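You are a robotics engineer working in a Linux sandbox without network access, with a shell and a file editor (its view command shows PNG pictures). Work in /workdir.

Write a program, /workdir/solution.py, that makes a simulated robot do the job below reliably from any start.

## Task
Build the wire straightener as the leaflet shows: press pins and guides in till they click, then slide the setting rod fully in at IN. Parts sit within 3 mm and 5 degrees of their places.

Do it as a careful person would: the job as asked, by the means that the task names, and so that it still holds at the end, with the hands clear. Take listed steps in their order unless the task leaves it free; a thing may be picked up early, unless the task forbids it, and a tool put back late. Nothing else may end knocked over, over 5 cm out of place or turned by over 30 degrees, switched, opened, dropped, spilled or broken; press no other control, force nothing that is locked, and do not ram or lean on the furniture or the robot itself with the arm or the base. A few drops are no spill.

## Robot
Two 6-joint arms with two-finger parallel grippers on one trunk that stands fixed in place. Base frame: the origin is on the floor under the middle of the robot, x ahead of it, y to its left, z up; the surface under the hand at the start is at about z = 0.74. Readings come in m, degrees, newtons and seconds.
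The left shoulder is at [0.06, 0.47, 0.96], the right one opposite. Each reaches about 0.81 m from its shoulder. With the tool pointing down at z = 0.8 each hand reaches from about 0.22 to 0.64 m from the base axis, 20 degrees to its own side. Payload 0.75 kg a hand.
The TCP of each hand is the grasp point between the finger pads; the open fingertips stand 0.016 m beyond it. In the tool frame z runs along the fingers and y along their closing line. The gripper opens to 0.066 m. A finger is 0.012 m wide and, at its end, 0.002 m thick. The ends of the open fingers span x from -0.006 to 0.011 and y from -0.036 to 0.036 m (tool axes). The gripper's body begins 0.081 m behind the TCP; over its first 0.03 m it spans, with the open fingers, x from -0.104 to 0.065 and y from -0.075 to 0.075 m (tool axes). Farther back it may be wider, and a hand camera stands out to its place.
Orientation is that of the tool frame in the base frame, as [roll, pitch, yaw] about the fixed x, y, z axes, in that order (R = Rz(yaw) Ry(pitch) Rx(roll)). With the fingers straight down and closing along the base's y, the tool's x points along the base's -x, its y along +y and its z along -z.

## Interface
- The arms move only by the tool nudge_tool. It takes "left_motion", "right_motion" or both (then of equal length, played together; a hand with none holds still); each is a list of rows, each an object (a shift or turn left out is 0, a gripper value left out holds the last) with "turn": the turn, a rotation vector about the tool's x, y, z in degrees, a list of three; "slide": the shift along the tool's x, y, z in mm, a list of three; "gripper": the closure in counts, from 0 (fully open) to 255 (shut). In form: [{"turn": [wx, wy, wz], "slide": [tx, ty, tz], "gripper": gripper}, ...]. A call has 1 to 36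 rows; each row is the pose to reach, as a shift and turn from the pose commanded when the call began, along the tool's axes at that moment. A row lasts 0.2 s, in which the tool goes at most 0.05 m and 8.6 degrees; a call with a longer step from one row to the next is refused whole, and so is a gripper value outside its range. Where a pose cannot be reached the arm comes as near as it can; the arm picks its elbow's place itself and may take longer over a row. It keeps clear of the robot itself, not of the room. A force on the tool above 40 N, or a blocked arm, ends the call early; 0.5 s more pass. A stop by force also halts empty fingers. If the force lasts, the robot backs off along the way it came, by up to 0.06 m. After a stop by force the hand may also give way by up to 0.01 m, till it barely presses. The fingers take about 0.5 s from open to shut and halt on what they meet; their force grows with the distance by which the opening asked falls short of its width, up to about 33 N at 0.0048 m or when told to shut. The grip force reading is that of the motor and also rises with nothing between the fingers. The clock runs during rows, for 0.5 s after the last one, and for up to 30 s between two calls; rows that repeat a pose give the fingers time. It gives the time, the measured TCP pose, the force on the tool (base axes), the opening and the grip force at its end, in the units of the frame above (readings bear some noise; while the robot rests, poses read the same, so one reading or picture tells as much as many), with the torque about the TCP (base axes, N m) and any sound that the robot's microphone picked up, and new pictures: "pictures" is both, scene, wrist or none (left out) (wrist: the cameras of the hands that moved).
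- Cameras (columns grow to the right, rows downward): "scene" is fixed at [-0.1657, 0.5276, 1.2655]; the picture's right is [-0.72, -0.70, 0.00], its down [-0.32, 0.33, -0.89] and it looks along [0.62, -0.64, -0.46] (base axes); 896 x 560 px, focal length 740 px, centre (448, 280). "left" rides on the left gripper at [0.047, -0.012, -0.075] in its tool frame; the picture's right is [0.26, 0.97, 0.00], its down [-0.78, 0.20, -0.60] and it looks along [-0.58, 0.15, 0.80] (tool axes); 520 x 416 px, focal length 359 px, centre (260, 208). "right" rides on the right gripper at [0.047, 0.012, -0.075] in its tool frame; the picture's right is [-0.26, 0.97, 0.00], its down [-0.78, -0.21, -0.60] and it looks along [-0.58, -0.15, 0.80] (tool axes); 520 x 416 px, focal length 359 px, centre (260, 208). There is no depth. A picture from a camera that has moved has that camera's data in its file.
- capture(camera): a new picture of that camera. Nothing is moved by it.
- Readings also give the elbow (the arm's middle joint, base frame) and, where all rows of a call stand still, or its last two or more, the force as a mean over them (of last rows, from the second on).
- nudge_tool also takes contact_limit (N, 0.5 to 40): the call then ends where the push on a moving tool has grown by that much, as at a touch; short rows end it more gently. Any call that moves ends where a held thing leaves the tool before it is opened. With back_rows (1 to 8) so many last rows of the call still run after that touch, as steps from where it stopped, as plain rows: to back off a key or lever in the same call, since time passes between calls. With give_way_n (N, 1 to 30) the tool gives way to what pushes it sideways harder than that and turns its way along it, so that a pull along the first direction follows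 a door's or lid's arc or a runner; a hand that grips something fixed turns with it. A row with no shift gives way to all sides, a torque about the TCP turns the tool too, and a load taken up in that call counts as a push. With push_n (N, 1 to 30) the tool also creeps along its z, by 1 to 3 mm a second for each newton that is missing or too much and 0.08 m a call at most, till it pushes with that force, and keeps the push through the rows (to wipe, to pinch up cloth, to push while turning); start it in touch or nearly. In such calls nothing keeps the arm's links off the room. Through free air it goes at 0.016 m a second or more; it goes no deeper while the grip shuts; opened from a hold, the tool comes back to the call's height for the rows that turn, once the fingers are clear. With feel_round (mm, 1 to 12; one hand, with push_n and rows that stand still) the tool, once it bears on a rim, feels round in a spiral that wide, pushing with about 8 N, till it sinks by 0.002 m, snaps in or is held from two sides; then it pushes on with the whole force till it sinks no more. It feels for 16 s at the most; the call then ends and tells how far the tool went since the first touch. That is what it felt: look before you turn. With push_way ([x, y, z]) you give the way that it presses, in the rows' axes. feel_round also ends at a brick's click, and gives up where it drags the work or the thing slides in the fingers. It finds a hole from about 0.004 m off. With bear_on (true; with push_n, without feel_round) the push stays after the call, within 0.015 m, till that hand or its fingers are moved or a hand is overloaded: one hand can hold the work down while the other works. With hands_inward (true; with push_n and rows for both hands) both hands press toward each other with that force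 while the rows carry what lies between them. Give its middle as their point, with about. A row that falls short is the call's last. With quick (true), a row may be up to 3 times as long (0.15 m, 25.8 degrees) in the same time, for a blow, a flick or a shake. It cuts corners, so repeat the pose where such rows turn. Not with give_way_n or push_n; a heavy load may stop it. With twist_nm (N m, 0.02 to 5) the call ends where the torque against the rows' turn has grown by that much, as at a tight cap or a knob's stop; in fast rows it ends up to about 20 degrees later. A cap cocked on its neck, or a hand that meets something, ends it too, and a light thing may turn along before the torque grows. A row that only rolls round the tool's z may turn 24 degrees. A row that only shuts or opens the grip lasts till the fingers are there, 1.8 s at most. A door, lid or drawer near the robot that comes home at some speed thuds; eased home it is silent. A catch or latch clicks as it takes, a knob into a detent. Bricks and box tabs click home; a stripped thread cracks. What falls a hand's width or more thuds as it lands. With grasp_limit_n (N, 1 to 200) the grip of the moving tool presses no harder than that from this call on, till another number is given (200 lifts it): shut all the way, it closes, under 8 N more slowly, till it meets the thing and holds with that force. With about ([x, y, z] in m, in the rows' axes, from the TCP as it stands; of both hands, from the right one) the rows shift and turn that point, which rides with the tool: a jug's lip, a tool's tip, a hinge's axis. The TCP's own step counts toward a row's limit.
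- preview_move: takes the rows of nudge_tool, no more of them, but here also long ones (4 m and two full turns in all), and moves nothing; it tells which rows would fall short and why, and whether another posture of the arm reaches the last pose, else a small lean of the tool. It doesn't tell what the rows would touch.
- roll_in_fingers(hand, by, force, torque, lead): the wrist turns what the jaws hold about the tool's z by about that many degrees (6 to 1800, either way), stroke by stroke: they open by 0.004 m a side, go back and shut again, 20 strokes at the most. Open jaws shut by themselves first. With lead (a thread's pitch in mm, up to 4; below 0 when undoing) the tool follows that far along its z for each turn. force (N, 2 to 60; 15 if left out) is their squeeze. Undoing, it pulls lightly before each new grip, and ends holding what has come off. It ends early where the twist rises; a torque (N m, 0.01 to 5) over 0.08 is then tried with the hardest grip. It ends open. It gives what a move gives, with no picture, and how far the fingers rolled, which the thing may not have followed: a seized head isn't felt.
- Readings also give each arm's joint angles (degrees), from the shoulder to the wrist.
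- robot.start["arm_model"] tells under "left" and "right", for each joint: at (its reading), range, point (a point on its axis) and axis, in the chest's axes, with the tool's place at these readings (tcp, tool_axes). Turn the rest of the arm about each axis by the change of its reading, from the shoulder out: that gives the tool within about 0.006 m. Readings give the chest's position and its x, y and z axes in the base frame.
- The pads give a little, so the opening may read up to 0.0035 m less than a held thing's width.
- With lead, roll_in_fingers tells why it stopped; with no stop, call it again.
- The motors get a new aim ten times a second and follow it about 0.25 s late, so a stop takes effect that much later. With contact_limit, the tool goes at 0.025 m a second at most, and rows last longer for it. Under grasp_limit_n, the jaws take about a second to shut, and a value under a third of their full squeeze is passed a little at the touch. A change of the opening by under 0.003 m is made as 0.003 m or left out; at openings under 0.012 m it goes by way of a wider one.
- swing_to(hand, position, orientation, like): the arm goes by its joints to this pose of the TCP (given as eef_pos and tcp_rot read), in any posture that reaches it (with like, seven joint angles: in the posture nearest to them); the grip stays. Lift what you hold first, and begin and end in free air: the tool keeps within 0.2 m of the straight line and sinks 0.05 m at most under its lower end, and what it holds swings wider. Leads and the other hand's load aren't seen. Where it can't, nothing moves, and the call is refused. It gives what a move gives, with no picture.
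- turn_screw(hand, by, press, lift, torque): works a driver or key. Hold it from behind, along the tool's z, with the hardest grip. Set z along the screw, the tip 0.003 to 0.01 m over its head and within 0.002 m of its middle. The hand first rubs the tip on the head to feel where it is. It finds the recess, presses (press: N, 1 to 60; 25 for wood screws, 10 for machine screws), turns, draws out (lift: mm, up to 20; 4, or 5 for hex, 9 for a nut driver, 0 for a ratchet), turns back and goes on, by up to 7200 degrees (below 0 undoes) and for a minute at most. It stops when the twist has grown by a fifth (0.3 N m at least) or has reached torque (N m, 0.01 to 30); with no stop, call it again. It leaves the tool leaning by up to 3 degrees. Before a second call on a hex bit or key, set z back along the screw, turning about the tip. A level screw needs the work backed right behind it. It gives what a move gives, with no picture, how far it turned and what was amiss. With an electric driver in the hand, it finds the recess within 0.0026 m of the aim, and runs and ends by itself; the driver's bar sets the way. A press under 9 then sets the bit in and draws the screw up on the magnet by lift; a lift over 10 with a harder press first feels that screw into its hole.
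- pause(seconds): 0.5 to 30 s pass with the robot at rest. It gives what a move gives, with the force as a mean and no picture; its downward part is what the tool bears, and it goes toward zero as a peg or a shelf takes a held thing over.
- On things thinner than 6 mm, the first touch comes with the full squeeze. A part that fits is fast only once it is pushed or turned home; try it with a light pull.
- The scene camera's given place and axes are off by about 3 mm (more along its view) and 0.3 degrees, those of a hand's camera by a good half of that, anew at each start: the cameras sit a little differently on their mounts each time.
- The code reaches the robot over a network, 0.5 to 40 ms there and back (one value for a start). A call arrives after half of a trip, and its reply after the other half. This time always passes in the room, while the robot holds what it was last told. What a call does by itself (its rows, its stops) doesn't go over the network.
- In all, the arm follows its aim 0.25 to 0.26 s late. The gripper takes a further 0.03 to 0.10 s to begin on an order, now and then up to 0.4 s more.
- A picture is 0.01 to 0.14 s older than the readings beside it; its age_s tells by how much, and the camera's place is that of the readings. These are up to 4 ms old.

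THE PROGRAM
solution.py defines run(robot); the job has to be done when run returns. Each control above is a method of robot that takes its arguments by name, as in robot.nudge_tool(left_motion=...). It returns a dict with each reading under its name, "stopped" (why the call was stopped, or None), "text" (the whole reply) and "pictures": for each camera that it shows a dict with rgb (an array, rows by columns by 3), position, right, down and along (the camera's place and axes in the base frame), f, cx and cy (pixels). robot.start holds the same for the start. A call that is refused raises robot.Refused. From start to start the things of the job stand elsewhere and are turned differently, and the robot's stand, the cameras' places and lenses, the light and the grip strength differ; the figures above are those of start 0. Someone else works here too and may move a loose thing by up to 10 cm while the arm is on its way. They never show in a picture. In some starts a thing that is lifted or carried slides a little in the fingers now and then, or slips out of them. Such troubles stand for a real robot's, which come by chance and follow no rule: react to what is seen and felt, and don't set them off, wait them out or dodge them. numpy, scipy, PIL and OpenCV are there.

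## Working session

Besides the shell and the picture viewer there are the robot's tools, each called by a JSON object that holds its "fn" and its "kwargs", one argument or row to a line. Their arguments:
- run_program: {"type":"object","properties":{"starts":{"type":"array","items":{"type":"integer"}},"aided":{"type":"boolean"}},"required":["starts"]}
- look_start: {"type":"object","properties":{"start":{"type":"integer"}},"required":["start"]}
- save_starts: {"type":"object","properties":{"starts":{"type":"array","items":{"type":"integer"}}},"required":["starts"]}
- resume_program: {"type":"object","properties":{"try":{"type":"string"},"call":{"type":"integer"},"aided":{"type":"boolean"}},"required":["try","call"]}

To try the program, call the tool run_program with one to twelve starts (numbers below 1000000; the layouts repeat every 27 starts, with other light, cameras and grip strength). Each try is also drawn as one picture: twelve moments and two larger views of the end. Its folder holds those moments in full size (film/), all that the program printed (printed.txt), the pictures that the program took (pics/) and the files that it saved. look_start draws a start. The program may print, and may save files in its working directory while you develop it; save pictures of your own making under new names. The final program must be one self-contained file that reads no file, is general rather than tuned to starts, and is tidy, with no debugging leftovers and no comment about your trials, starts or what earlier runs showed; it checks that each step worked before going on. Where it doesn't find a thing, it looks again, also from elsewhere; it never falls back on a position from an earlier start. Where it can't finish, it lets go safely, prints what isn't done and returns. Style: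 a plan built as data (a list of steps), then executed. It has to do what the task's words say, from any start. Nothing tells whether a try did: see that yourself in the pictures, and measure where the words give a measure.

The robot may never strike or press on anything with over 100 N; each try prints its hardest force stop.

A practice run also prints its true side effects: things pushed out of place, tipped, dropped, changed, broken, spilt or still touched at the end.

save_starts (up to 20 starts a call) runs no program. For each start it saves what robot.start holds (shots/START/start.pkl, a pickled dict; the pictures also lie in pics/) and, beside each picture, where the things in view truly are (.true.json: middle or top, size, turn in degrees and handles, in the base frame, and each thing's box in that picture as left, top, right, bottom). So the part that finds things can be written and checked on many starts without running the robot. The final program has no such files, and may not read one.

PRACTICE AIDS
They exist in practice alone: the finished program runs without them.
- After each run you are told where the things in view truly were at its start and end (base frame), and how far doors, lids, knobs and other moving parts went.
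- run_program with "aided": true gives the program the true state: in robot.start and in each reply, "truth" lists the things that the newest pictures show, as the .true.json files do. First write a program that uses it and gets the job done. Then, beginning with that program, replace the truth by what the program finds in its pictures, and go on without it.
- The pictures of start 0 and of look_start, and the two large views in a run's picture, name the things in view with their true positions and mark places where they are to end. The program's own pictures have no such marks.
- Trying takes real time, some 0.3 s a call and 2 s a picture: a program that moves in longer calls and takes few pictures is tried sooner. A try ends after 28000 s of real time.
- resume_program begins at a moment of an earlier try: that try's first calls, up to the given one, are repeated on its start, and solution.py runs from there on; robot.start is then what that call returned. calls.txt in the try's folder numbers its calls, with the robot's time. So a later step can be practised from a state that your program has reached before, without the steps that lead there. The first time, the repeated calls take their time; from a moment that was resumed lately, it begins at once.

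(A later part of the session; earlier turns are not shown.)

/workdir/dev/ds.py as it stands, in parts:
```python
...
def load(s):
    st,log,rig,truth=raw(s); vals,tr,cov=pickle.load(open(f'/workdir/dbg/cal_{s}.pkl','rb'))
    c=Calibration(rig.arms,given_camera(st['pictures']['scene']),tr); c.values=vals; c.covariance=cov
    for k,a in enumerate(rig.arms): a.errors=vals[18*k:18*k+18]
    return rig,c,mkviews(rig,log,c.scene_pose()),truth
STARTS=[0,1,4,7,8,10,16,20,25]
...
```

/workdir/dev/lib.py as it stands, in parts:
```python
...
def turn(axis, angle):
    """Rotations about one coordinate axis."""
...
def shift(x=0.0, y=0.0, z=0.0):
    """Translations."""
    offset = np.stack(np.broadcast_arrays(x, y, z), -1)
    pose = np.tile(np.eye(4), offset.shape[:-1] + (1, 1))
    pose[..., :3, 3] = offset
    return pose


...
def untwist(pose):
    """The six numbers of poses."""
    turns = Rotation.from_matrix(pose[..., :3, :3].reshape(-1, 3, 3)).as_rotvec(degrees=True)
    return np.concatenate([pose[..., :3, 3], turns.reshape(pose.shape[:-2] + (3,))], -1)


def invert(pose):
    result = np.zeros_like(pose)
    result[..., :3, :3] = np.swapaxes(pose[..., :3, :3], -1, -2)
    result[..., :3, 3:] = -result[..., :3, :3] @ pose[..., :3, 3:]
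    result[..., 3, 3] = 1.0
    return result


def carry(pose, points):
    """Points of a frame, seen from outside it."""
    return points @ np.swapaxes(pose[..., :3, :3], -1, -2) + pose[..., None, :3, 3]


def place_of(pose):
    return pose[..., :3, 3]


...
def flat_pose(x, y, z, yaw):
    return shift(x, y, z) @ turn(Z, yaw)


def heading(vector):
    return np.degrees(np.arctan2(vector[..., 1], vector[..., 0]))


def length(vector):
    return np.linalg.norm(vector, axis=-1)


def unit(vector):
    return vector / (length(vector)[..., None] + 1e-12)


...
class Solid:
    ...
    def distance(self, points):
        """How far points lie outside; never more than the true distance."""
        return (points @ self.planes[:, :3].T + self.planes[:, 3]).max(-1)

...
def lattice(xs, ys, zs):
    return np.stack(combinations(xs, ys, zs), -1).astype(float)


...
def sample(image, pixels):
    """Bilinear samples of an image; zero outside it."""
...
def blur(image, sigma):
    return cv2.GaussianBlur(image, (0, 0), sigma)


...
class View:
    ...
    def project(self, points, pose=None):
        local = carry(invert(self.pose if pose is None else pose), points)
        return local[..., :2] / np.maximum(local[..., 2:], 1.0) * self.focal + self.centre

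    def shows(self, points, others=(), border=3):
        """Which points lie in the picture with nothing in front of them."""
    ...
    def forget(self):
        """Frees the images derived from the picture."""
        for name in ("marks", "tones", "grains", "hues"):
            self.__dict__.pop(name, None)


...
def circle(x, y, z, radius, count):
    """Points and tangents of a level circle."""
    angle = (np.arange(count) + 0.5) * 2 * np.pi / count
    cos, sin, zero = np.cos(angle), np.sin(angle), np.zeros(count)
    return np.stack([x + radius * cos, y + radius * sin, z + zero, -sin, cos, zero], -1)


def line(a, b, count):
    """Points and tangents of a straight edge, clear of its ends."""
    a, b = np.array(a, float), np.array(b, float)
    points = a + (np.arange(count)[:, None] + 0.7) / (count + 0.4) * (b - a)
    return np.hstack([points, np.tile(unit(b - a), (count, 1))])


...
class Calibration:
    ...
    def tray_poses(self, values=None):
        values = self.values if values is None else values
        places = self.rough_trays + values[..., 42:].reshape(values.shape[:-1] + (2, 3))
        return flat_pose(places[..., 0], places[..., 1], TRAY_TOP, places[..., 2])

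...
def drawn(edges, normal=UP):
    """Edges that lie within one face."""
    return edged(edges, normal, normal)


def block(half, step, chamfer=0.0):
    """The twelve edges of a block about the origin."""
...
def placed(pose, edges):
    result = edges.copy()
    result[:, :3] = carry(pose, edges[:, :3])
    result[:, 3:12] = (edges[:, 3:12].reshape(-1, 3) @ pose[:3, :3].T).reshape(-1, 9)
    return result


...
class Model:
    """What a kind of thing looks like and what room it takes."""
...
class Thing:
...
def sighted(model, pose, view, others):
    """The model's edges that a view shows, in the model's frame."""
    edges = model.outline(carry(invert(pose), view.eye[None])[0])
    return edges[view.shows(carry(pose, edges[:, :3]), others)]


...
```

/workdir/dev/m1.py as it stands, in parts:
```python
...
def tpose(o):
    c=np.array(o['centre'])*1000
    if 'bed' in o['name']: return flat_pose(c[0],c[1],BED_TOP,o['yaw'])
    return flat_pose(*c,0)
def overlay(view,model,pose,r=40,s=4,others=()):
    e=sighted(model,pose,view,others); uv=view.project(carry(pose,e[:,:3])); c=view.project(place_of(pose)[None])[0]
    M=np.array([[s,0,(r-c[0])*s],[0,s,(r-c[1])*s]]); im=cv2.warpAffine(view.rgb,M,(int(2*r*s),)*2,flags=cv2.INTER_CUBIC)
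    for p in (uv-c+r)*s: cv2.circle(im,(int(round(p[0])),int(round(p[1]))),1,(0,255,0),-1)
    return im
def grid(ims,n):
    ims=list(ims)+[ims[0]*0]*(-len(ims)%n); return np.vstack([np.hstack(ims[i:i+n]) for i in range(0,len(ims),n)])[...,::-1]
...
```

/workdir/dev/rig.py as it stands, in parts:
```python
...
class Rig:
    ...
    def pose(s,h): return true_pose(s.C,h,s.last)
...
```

View /workdir/dbg/a.png

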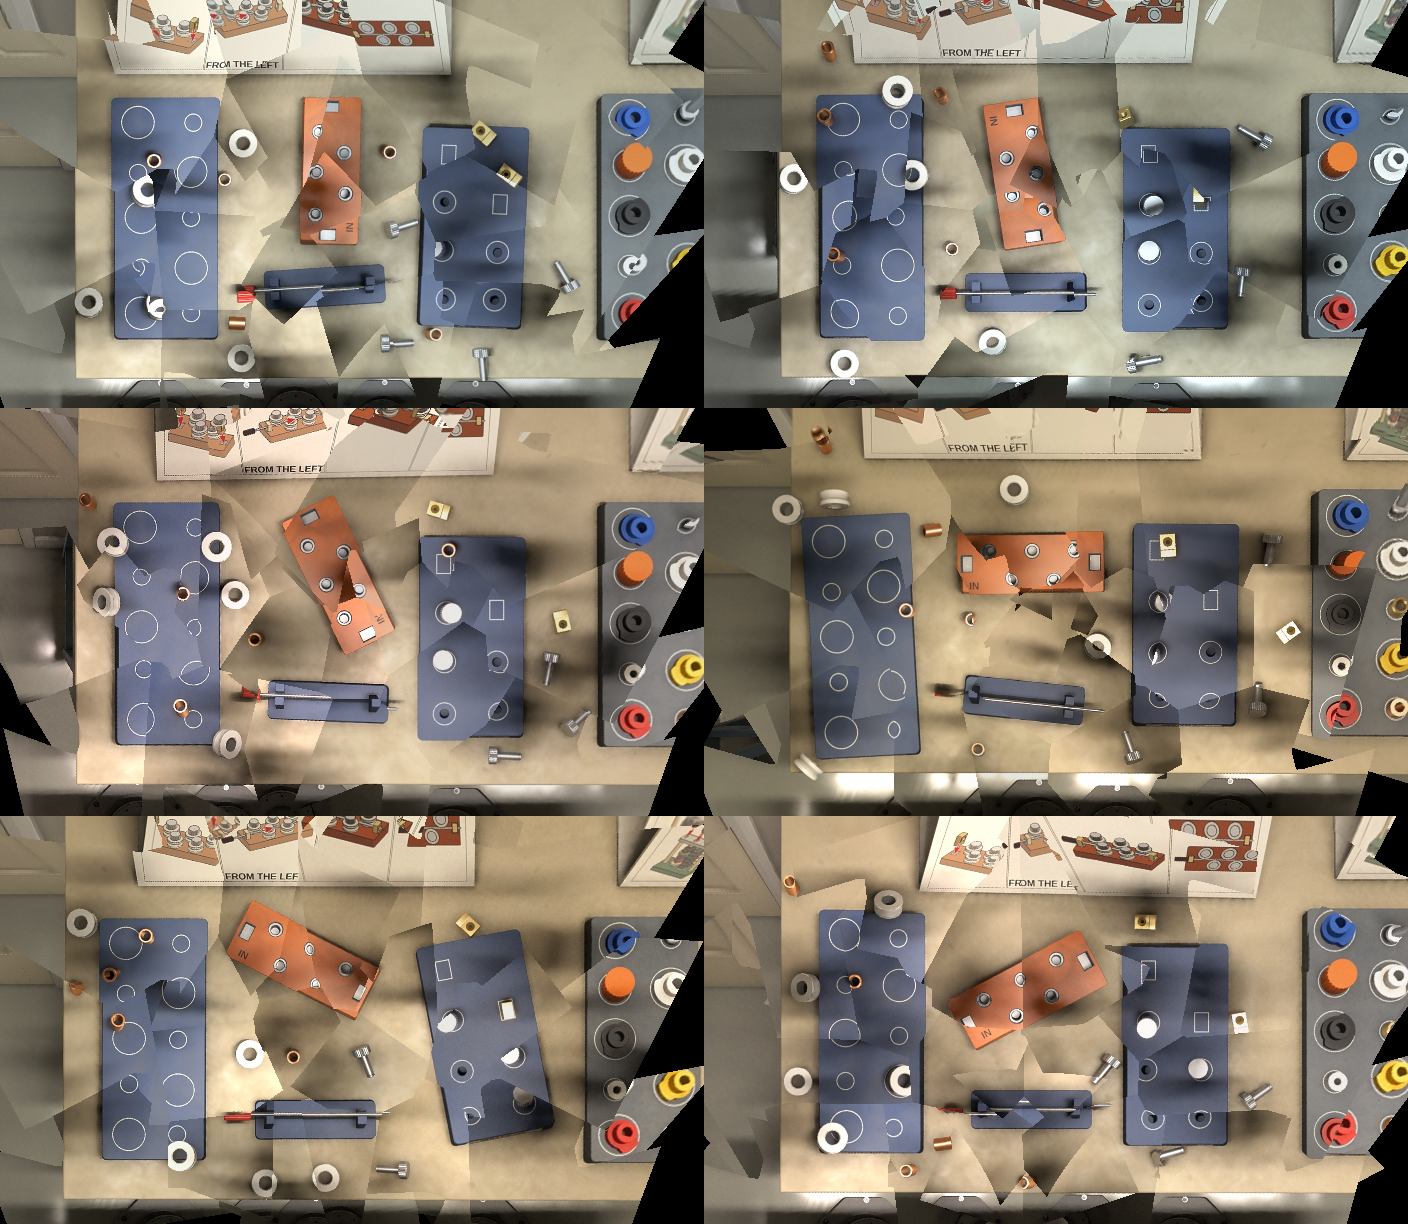

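```bash
cd /workdir/dev; export OMP_NUM_THREADS=1 OPENBLAS_NUM_THREADS=1; cat > c1.py <<'E'
from m1 import *
D=defaultdict(list)
def hue(v):
    l=np.log(blur(v.rgb.astype('f4'),1.0)+6); return np.dstack([l[...,0]-l[...,2],l[...,1]-(l[...,0]+l[...,2])/2,l.mean(-1)]),v.rgb.max(-1)
rng=np.random.default_rng(0)
for s in STARTS:
    rig,c,views,truth=load(s); mid=place_of(c.tray_poses()).mean(0)
    P=tpose([o for o in truth if 'bed' in o['name']][0]); bed=fit(BED,P,views,[4,4,.01,.01,.01,1],draws=300).pose; off=place_of(bed)-place_of(P)
    trays=[box((-a,a),(-b,b),(-16,0)).at(T) for (a,b),T in zip(TRAY_SIZES,c.tray_poses())]; B=Thing(BED,bed).solids
    g=lattice(np.arange(-190,180,9),np.arange(-310,290,9),[0])+[mid[0],mid[1],740]
    g=g[np.min([t.distance(g) for t in trays+B],0)>12]
    pts={'bench':g,'tray':np.vstack([carry(T,lattice(np.arange(-115,116,12),[-58,-8,0,8,58],[0])) for T in c.tray_poses()]),'bed':carry(bed,lattice(np.arange(-66,67,6),[-31,0,31],[0])),
      'grey':lattice(np.arange(-100,130,10),[-380,-385],[0])+[mid[0],mid[1],756],'paper':lattice([222],np.arange(-60,150,10),[0])+[mid[0],mid[1],765]}
    for o in truth:
        k=[k for k in('bush','roller','pin','guide') if k in o['name']]
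        if k:
            cc=np.array(o['centre'])*1000+off; k=k[0]
            p=cc+rng.uniform(-4,4,(20,3)) if k!='roller' else cc+circle(0,0,7,12,20)[:,:3]
            if k=='roller' and o['tilt']>5: continue
            pts[k]=np.vstack([pts.get(k,np.zeros((0,3))),p])
    H=[hue(v) for v in views]; line_=[]
    for arm in rig.arms+[None]:
        vs=[(v,h) for v,h in zip(views,H) if v.arm is arm]
        ref=np.median(np.vstack([sample(h[0],v.project(g))[v.shows(g,trays+B)] for v,h in vs]),0); line_.append(ref)
        if arm is None: continue
        for v,(h,mx) in vs:
            m=v.shows(g,trays+B); lum=np.median(sample(h,v.project(g))[m][:,2]) if m.sum()>20 else ref[2]
            for k,p in pts.items():
                m=v.shows(p,trays+B); D[k].append(sample(h,v.project(p))[m]-[ref[0],ref[1],lum])
    print(s,*line_)
im=np.full((800,1500,3),255,'u1'); cols=dict(bench=(0,160,0),tray=(255,0,0),bed=(0,120,255),grey=(90,90,90),paper=(255,0,255),bush=(0,0,200),roller=(200,200,0),pin=(0,0,0),guide=(0,200,220))
for k in cols:
    a=np.vstack(D[k]); print(k,len(a),np.percentile(a,[10,50,90],axis=0).T.round(2).tolist())
    for p in a[rng.permutation(len(a))[:1500]]:
        cv2.circle(im,(int(650+p[0]*480),int(150-p[1]*600)),1,cols[k],-1); cv2.circle(im,(int(650+p[0]*480),int(520-p[2]*150)),1,cols[k],-1)
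cv2.imwrite('../dbg/a.png',im)
E
python3 c1.py
```

```text
0 [0.23 0.05 5.25] [0.2  0.06 5.14] [0.19 0.07 5.32]
1 [0.2  0.05 5.17] [0.14 0.06 5.1 ] [0.2  0.05 5.17]
4 [0.33 0.03 5.24] [0.32 0.04 5.1 ] [0.28 0.04 5.24]
7 [0.39 0.07 5.05] [0.39 0.06 5.1 ] [0.43 0.07 4.99]
8 [0.38 0.07 5.26] [0.41 0.06 5.2 ] [0.33 0.08 5.2 ]
10 [0.33 0.06 5.17] [0.38 0.06 5.1 ] [0.42 0.05 5.16]
16 [0.34 0.04 5.25] [0.33 0.05 5.14] [0.39 0.05 5.16]
20 [0.27 0.04 5.28] [0.27 0.05 5.2 ] [0.24 0.04 5.28]
25 [0.27 0.05 5.17] [0.27 0.05 5.13] [0.26 0.06 5.33]
bench 74094 [[-0.2, 0.0, 0.04], [-0.05, 0.0, 0.01], [-0.44, 0.0, 0.13]]
tray 12134 [[-0.71, -0.62, -0.51], [-0.12, -0.11, -0.1], [-0.73, -0.44, -0.27]]
bed 4823 [[0.33, 0.69, 0.98], [-0.12, -0.07, 0.0], [-0.43, -0.24, 0.0]]
grey 764 [[-0.32, -0.25, 0.83], [-0.11, -0.04, -0.03], [-1.21, -0.43, -0.16]]
paper 676 [[-0.17, -0.14, 0.19], [-0.04, -0.03, -0.02], [-0.17, 0.25, 0.36]]
bush 5439 [[0.03, 0.47, 0.72], [-0.09, -0.03, 0.01], [-1.26, -0.57, -0.09]]
roller 3956 [[-0.35, -0.25, -0.16], [-0.06, -0.04, -0.03], [0.11, 0.31, 0.45]]
pin 4107 [[-0.51, -0.27, -0.13], [-0.11, -0.05, -0.03], [-0.76, -0.24, 0.32]]
guide 1040 [[-0.08, 0.3, 0.56], [0.01, 0.08, 0.13], [-0.95, -0.22, 0.26]]
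```

View /workdir/dbg/a.png

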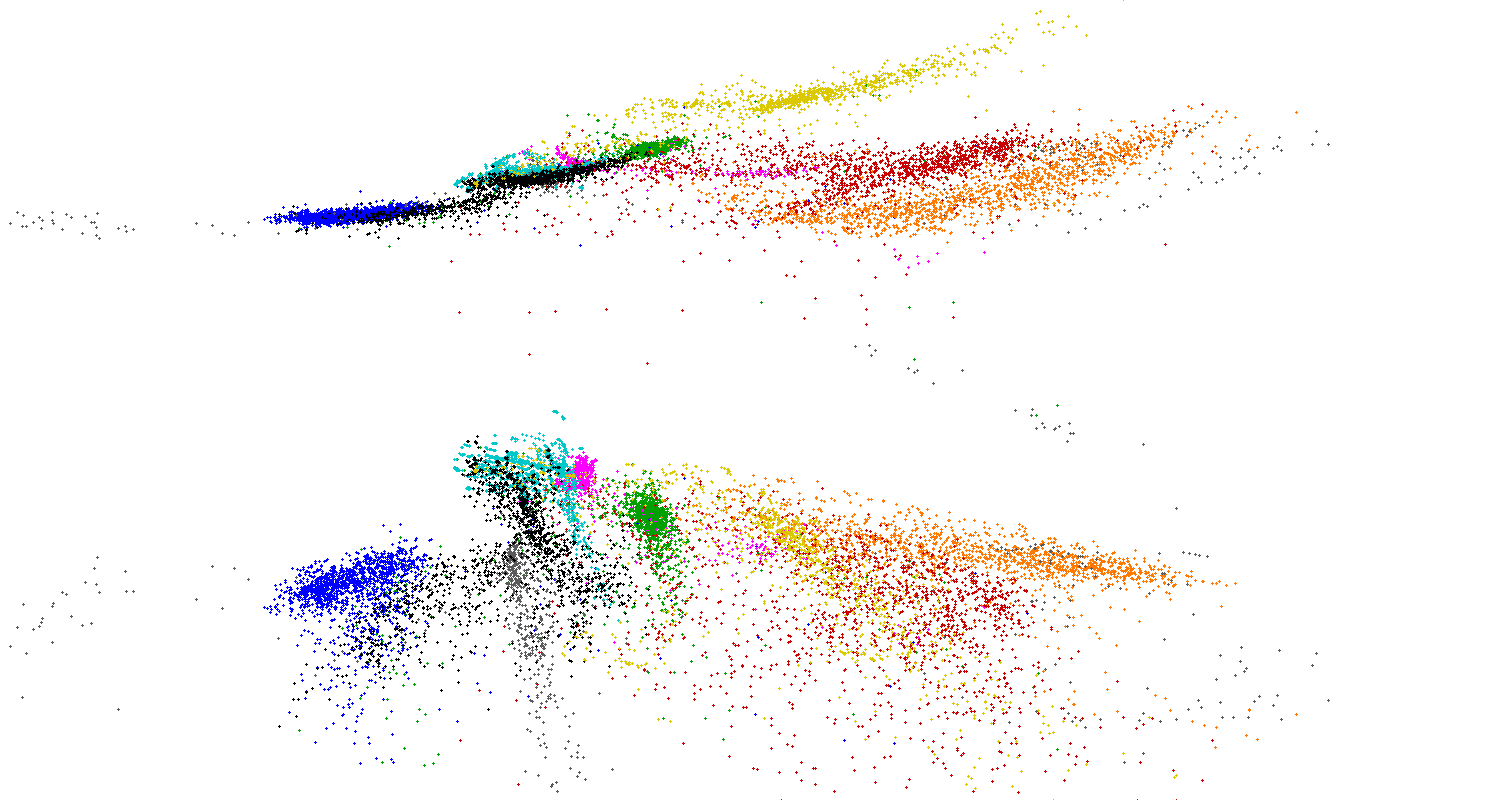

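```bash
cd /workdir/dev; export OMP_NUM_THREADS=1 OPENBLAS_NUM_THREADS=1; cat > m6.py <<'E'
from m1 import *
def blk(c,h,step=5): return placed(shift(*c),block(np.array(h,float),step))
def mk(L,W,H,fx,ft,fw,fh):
    return Model('stand',[box((-L,L),(-W,W),(0,H))]+[box((s*fx-ft,s*fx+ft),(-fw,fw),(H,fh)) for s in(1,-1)],np.vstack([blk((0,0,H/2),(L,W,H/2))]+[blk((s*fx,0,(H+fh)/2),(ft,fw,(fh-H)/2),3) for s in(1,-1)]))
if __name__=='__main__':
  ims=[]
  for s in (1,10,16):
    rig,c,views,truth=load(s)
    P=tpose([o for o in truth if 'bed' in o['name']][0]); bed=fit(BED,P,views,[4,4,.01,.01,.01,1],draws=300).pose; off=place_of(bed)-place_of(P)
    o=[o for o in truth if 'rod' in o['name']][0]; print(o)
    cc=np.array(o['centre'])*1000+off
    f=fit(ROD,flat_pose(*cc,90)@turn(Y,90),views,[2,2,.5,.5,.1,3],draws=600); print(place_of(f.pose),f.support)
    S=flat_pose(*place_of(f.pose)[:2],740,heading(f.pose[:3,2]))@shift(x=-12)
    M=mk(75,24,8,58,6,10,34); g=fit(M,S,views,[5,2,.01,.01,.01,1],draws=600); print(untwist(invert(S)@g.pose),g.support)
    vs=sorted(views,key=lambda v:-len(sighted(M,g.pose,v,()))/length(v.eye-cc))[:2]
    for v in vs: ims.append(overlay(v,M,g.pose,130,2))
  cv2.imwrite('../dbg/a.png',grid(ims,3))
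E
python3 m6.py
```

```text
{'name': 'red-handled setting rod', 'centre': [0.396, -0.05, 0.77], 'size': [0.013, 0.013, 0.208], 'yaw': -180.0, 'tilt': 90, 'foot_top_z': [0.762, 0.778]}
[397.14 -47.45 770.14] 0.6130467600218896
[ 6.13 -0.12  0.   -0.    0.   -0.08] 0.5026603940366389
{'name': 'red-handled setting rod', 'centre': [0.391, 0.041, 0.77], 'size': [0.013, 0.013, 0.208], 'yaw': -180.0, 'tilt': 90, 'foot_top_z': [0.762, 0.778]}
[394.88  43.63 769.8 ] 0.5442346805545634
[ 6.   0.1 -0.  -0.  -0.  -0.3] 0.48923062964910163
{'name': 'red-handled setting rod', 'centre': [0.394, -0.007, 0.77], 'size': [0.013, 0.013, 0.208], 'yaw': 180.0, 'tilt': 90, 'foot_top_z': [0.762, 0.778]}
[391.38  -3.42 768.61] 0.5563746658988039
[ 1.43 -0.66 -0.    0.   -0.    0.13] 0.4780480658898698
```

View /workdir/dbg/a.png

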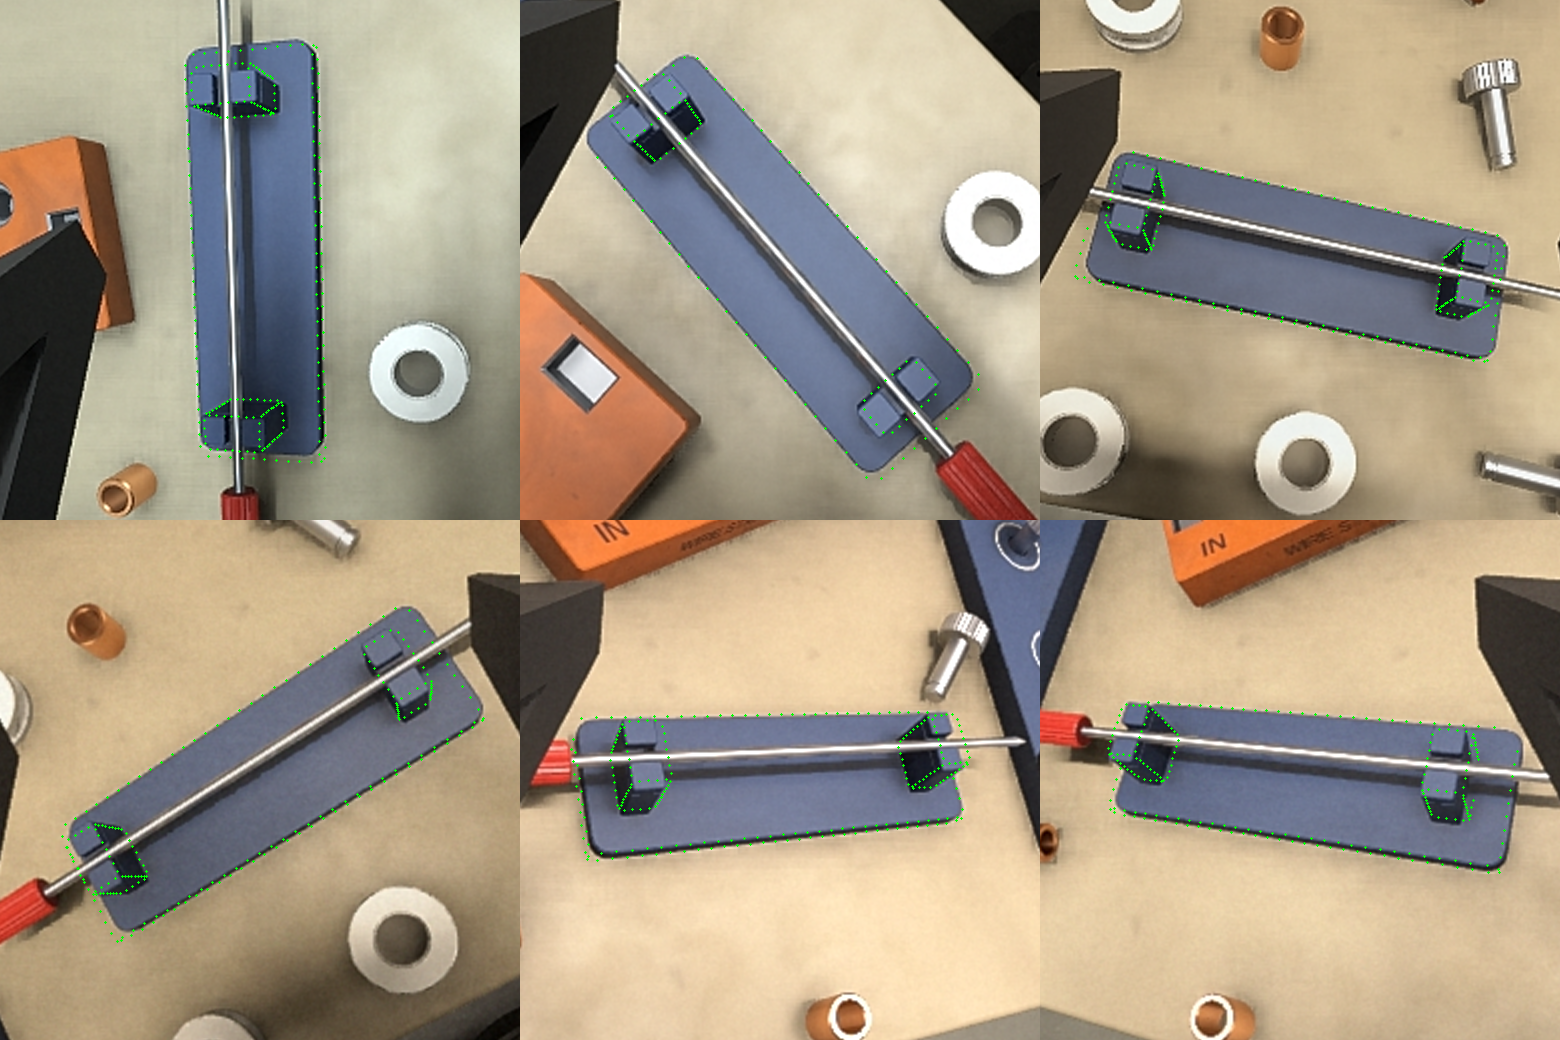

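```bash
cd /workdir/dev; export OMP_NUM_THREADS=1 OPENBLAS_NUM_THREADS=1; cat > m7.py <<'E'
from m6 import *
data=[]
for s in (1,10,16,7):
    rig,c,views,truth=load(s)
    P=tpose([o for o in truth if 'bed' in o['name']][0]); bed=fit(BED,P,views,[4,4,.01,.01,.01,1],draws=300).pose; off=place_of(bed)-place_of(P)
    o=[o for o in truth if 'rod' in o['name']][0]; cc=np.array(o['centre'])*1000+off
    f=fit(ROD,flat_pose(*cc,o['yaw']-90)@turn(Y,90),views,[2,2,.5,.5,.1,1],draws=600)
    S=flat_pose(*place_of(f.pose)[:2],740,heading(f.pose[:3,2]))@shift(x=-9); g=fit(mk(72,24,8,57,5,11,34),S,views,[4,2,.01,.01,.01,1],draws=600)
    print(f.support,g.support,untwist(invert(S)@g.pose)); vs=sorted(views,key=lambda v:-len(sighted(mk(72,24,8,57,5,11,34),g.pose,v,()))/length(v.eye-cc))[:5]
    for v in views: v.forget()
    data.append((g.pose,vs))
def sc(p): return np.mean([fit(mk(*p),P,vs,[1,1,.01,.01,.01,.5]).support for P,vs in data])
p=np.array([72,24,8,57,5,11,34.]); best=sc(p)
for st in (1,1,.5):
    for k in range(7):
        for d in (st,-st):
            while True:
                q=p.copy(); q[k]+=d; v=sc(q)
                if v<=best: break
                p,best=q,v
    print(p,best)
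E
python3 m7.py; python3 - <<'E'
import json,glob
import numpy as np
from collections import Counter
C=Counter()
for s in range(27):
    T={}
    for f in glob.glob(f'/workdir/shots/{s}/pics/*.true.json'):
        for o in json.load(open(f))['things']: T[(o['name'],tuple(o['centre']))]=o
    for o in T.values(): C[(o['name'].split()[-1],int(round(o['tilt']/3)*3),round(o['centre'][2]*1000))]+=1
print(sorted(C.items()))
E
```

```text
0.619162448148595 0.5986586200349218 [ 3.6  -0.04 -0.   -0.    0.   -0.23]
0.564031440539692 0.5873333722594658 [-0.23 -0.66 -0.01 -0.   -0.    0.14]
0.5584516971412108 0.5726586552487775 [-0.21 -0.66 -0.01  0.    0.    0.13]
0.6324899628673529 0.6295223549191493 [ 3.4  -0.18 -0.   -0.    0.   -0.27]
[72. 24.  8. 57.  5. 12. 33.] 0.6660649450762891
[72. 24.  8. 57.  5. 12. 33.] 0.6660649450762891
[72.  23.5  8.  57.5  4.5 12.  32. ] 0.7112036406259011
[(('bed', 0, 751), 27), (('bush', 0, 750), 88), (('bush', 0, 766), 36), (('bush', 90, 748), 9), (('pin', 0, 764), 40), (('pin', 78, 749), 70), (('rod', 90, 770), 27), (('roller', 0, 747), 71), (('roller', 0, 763), 47), (('roller', 30, 755), 5), (('roller', 33, 755), 2), (('roller', 36, 756), 1), (('roller', 39, 757), 2), (('roller', 42, 757), 3), (('roller', 90, 757), 4)]
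```

```bash
cd /workdir/dev; export OMP_NUM_THREADS=1 OPENBLAS_NUM_THREADS=1; cat > m8.py <<'E'
from m6 import *
def station(ny=651,x0=50,x1=355,h=16):
    e=np.vstack([drawn(line((0,0,0),(420,0,0),30)),drawn(line((0,0,0),(0,-700,0),45)),blk(((x0+x1)/2,-ny-66,h/2),((x1-x0)/2,66,h/2),14)])
    return Model('st',[box((x0,x1),(-ny-132,-ny),(0,h))],e)
def leaf(w=210,lean=20,z0=1):
    T=shift(z=z0)@turn(Y,lean); n=np.array([-1.,0,0])
    e=np.vstack([drawn(line((0,-w,0),(0,w,0),40),n),drawn(line((0,-w,0),(0,-w,150),20),n),drawn(line((0,w,0),(0,w,150),20),n)])
    return Model('leaf',[],placed(T,e))
def opt(mkf,p,data,steps,spread):
    def sc(p): return np.mean([fit(mkf(*p),P,vs,spread,draws=100).support for P,vs in data])
    p=np.array(p,float); best=sc(p)
    for st in steps:
        for k in range(len(p)):
            for d in (st,-st):
                while True:
                    q=p.copy(); q[k]+=d; v=sc(q)
                    if v<=best: break
                    p,best=q,v
        print(p,best)
    return p
if __name__=='__main__':
  A=[];B=[]
  for s,cx,cy,lx,ly in ((1,378,781-704,62,1022-704),(10,1198-816,66,885-816,305),(7,772-408,791-704,458-408,1032-704)):
    rig,c,views,truth=load(s); x,y=place_of(c.tray_poses()).mean(0)[:2]; W=lambda u,v:(x+280-1.25*u,y+400-1.25*v)
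    f=fit(station(),flat_pose(*W(cx,cy),740,0),views,[3,3,.01,.01,.01,.3],draws=300); print(untwist(f.pose),f.support,place_of(f.pose)[:2]-[x,y]); A.append((f.pose,views))
    f=fit(leaf(),flat_pose(*W(lx,ly),740,0),views,[5,5,.01,.01,.01,1],draws=600); print(untwist(f.pose),f.support,place_of(f.pose)[:2]-[x,y]); B.append((f.pose,views))
  p=opt(station,[651,50,355,16],A,(2,1),[1,1,.01,.01,.01,.1]); q=opt(leaf,[210,20,1],B,(3,1),[2,2,.01,.01,.01,.3])
  ims=[]
  for M,D,t in((station(*p),A,(250,-720,30)),(leaf(*q),B,(20,180,60))):
    P,vs=D[0]; t=carry(P,np.array([t],float))
    for v in sorted([v for v in vs if v.shows(t,border=40)[0]],key=lambda v:unit(v.eye-t[0])[2])[:3]:
        im=v.rgb.copy()
        for u in v.project(carry(P,sighted(M,P,v,())[:,:3])): cv2.circle(im,tuple(u.round().astype(int).tolist()),1,(0,255,0),-1)
        for xx,yy in((322,-750),(262,-750),(322,-684),(262,-684),(82,-684)):
          for k,u in enumerate(v.project(carry(P,lattice([xx],[yy],np.arange(16,140,20))))): cv2.circle(im,tuple(u.round().astype(int).tolist()),1,(255,0,255),-1)
        if v.arm is None: im=im[50:50+416,300:820]
        ims.append(im)
  cv2.imwrite('../dbg/a.png',grid(ims,3))
E
time python3 m8.py
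```

```text
[291.64 249.6  740.    -0.    -0.02   0.01] 0.664726569813714 [-191.89  302.2 ]
[685.45 -51.87 740.    -0.     0.     0.07] 0.7689370786996679 [201.92   0.73]
[295.7  349.74 740.    -0.    -0.02  -0.19] 0.6889168097225763 [-199.53  319.39]
[688.14  46.93 740.    -0.     0.    -0.03] 0.679787326923964 [192.91  16.59]
[288.24 444.74 740.    -0.01  -0.01  -0.26] 0.5887370299877644 [-175.7  292.6]
[681.52 140.36 740.     0.     0.    -0.13] 0.6657513018529096 [217.57 -11.78]
[653.  48. 351.  16.] 0.8016832639784331
[653.  48. 351.  15.] 0.8017066858072516
[210.  29.   4.] 0.9394196515030782
[210.  29.   5.] 0.9452788884436893
real	0m39.142s
user	0m37.436s
sys	0m1.683s
```

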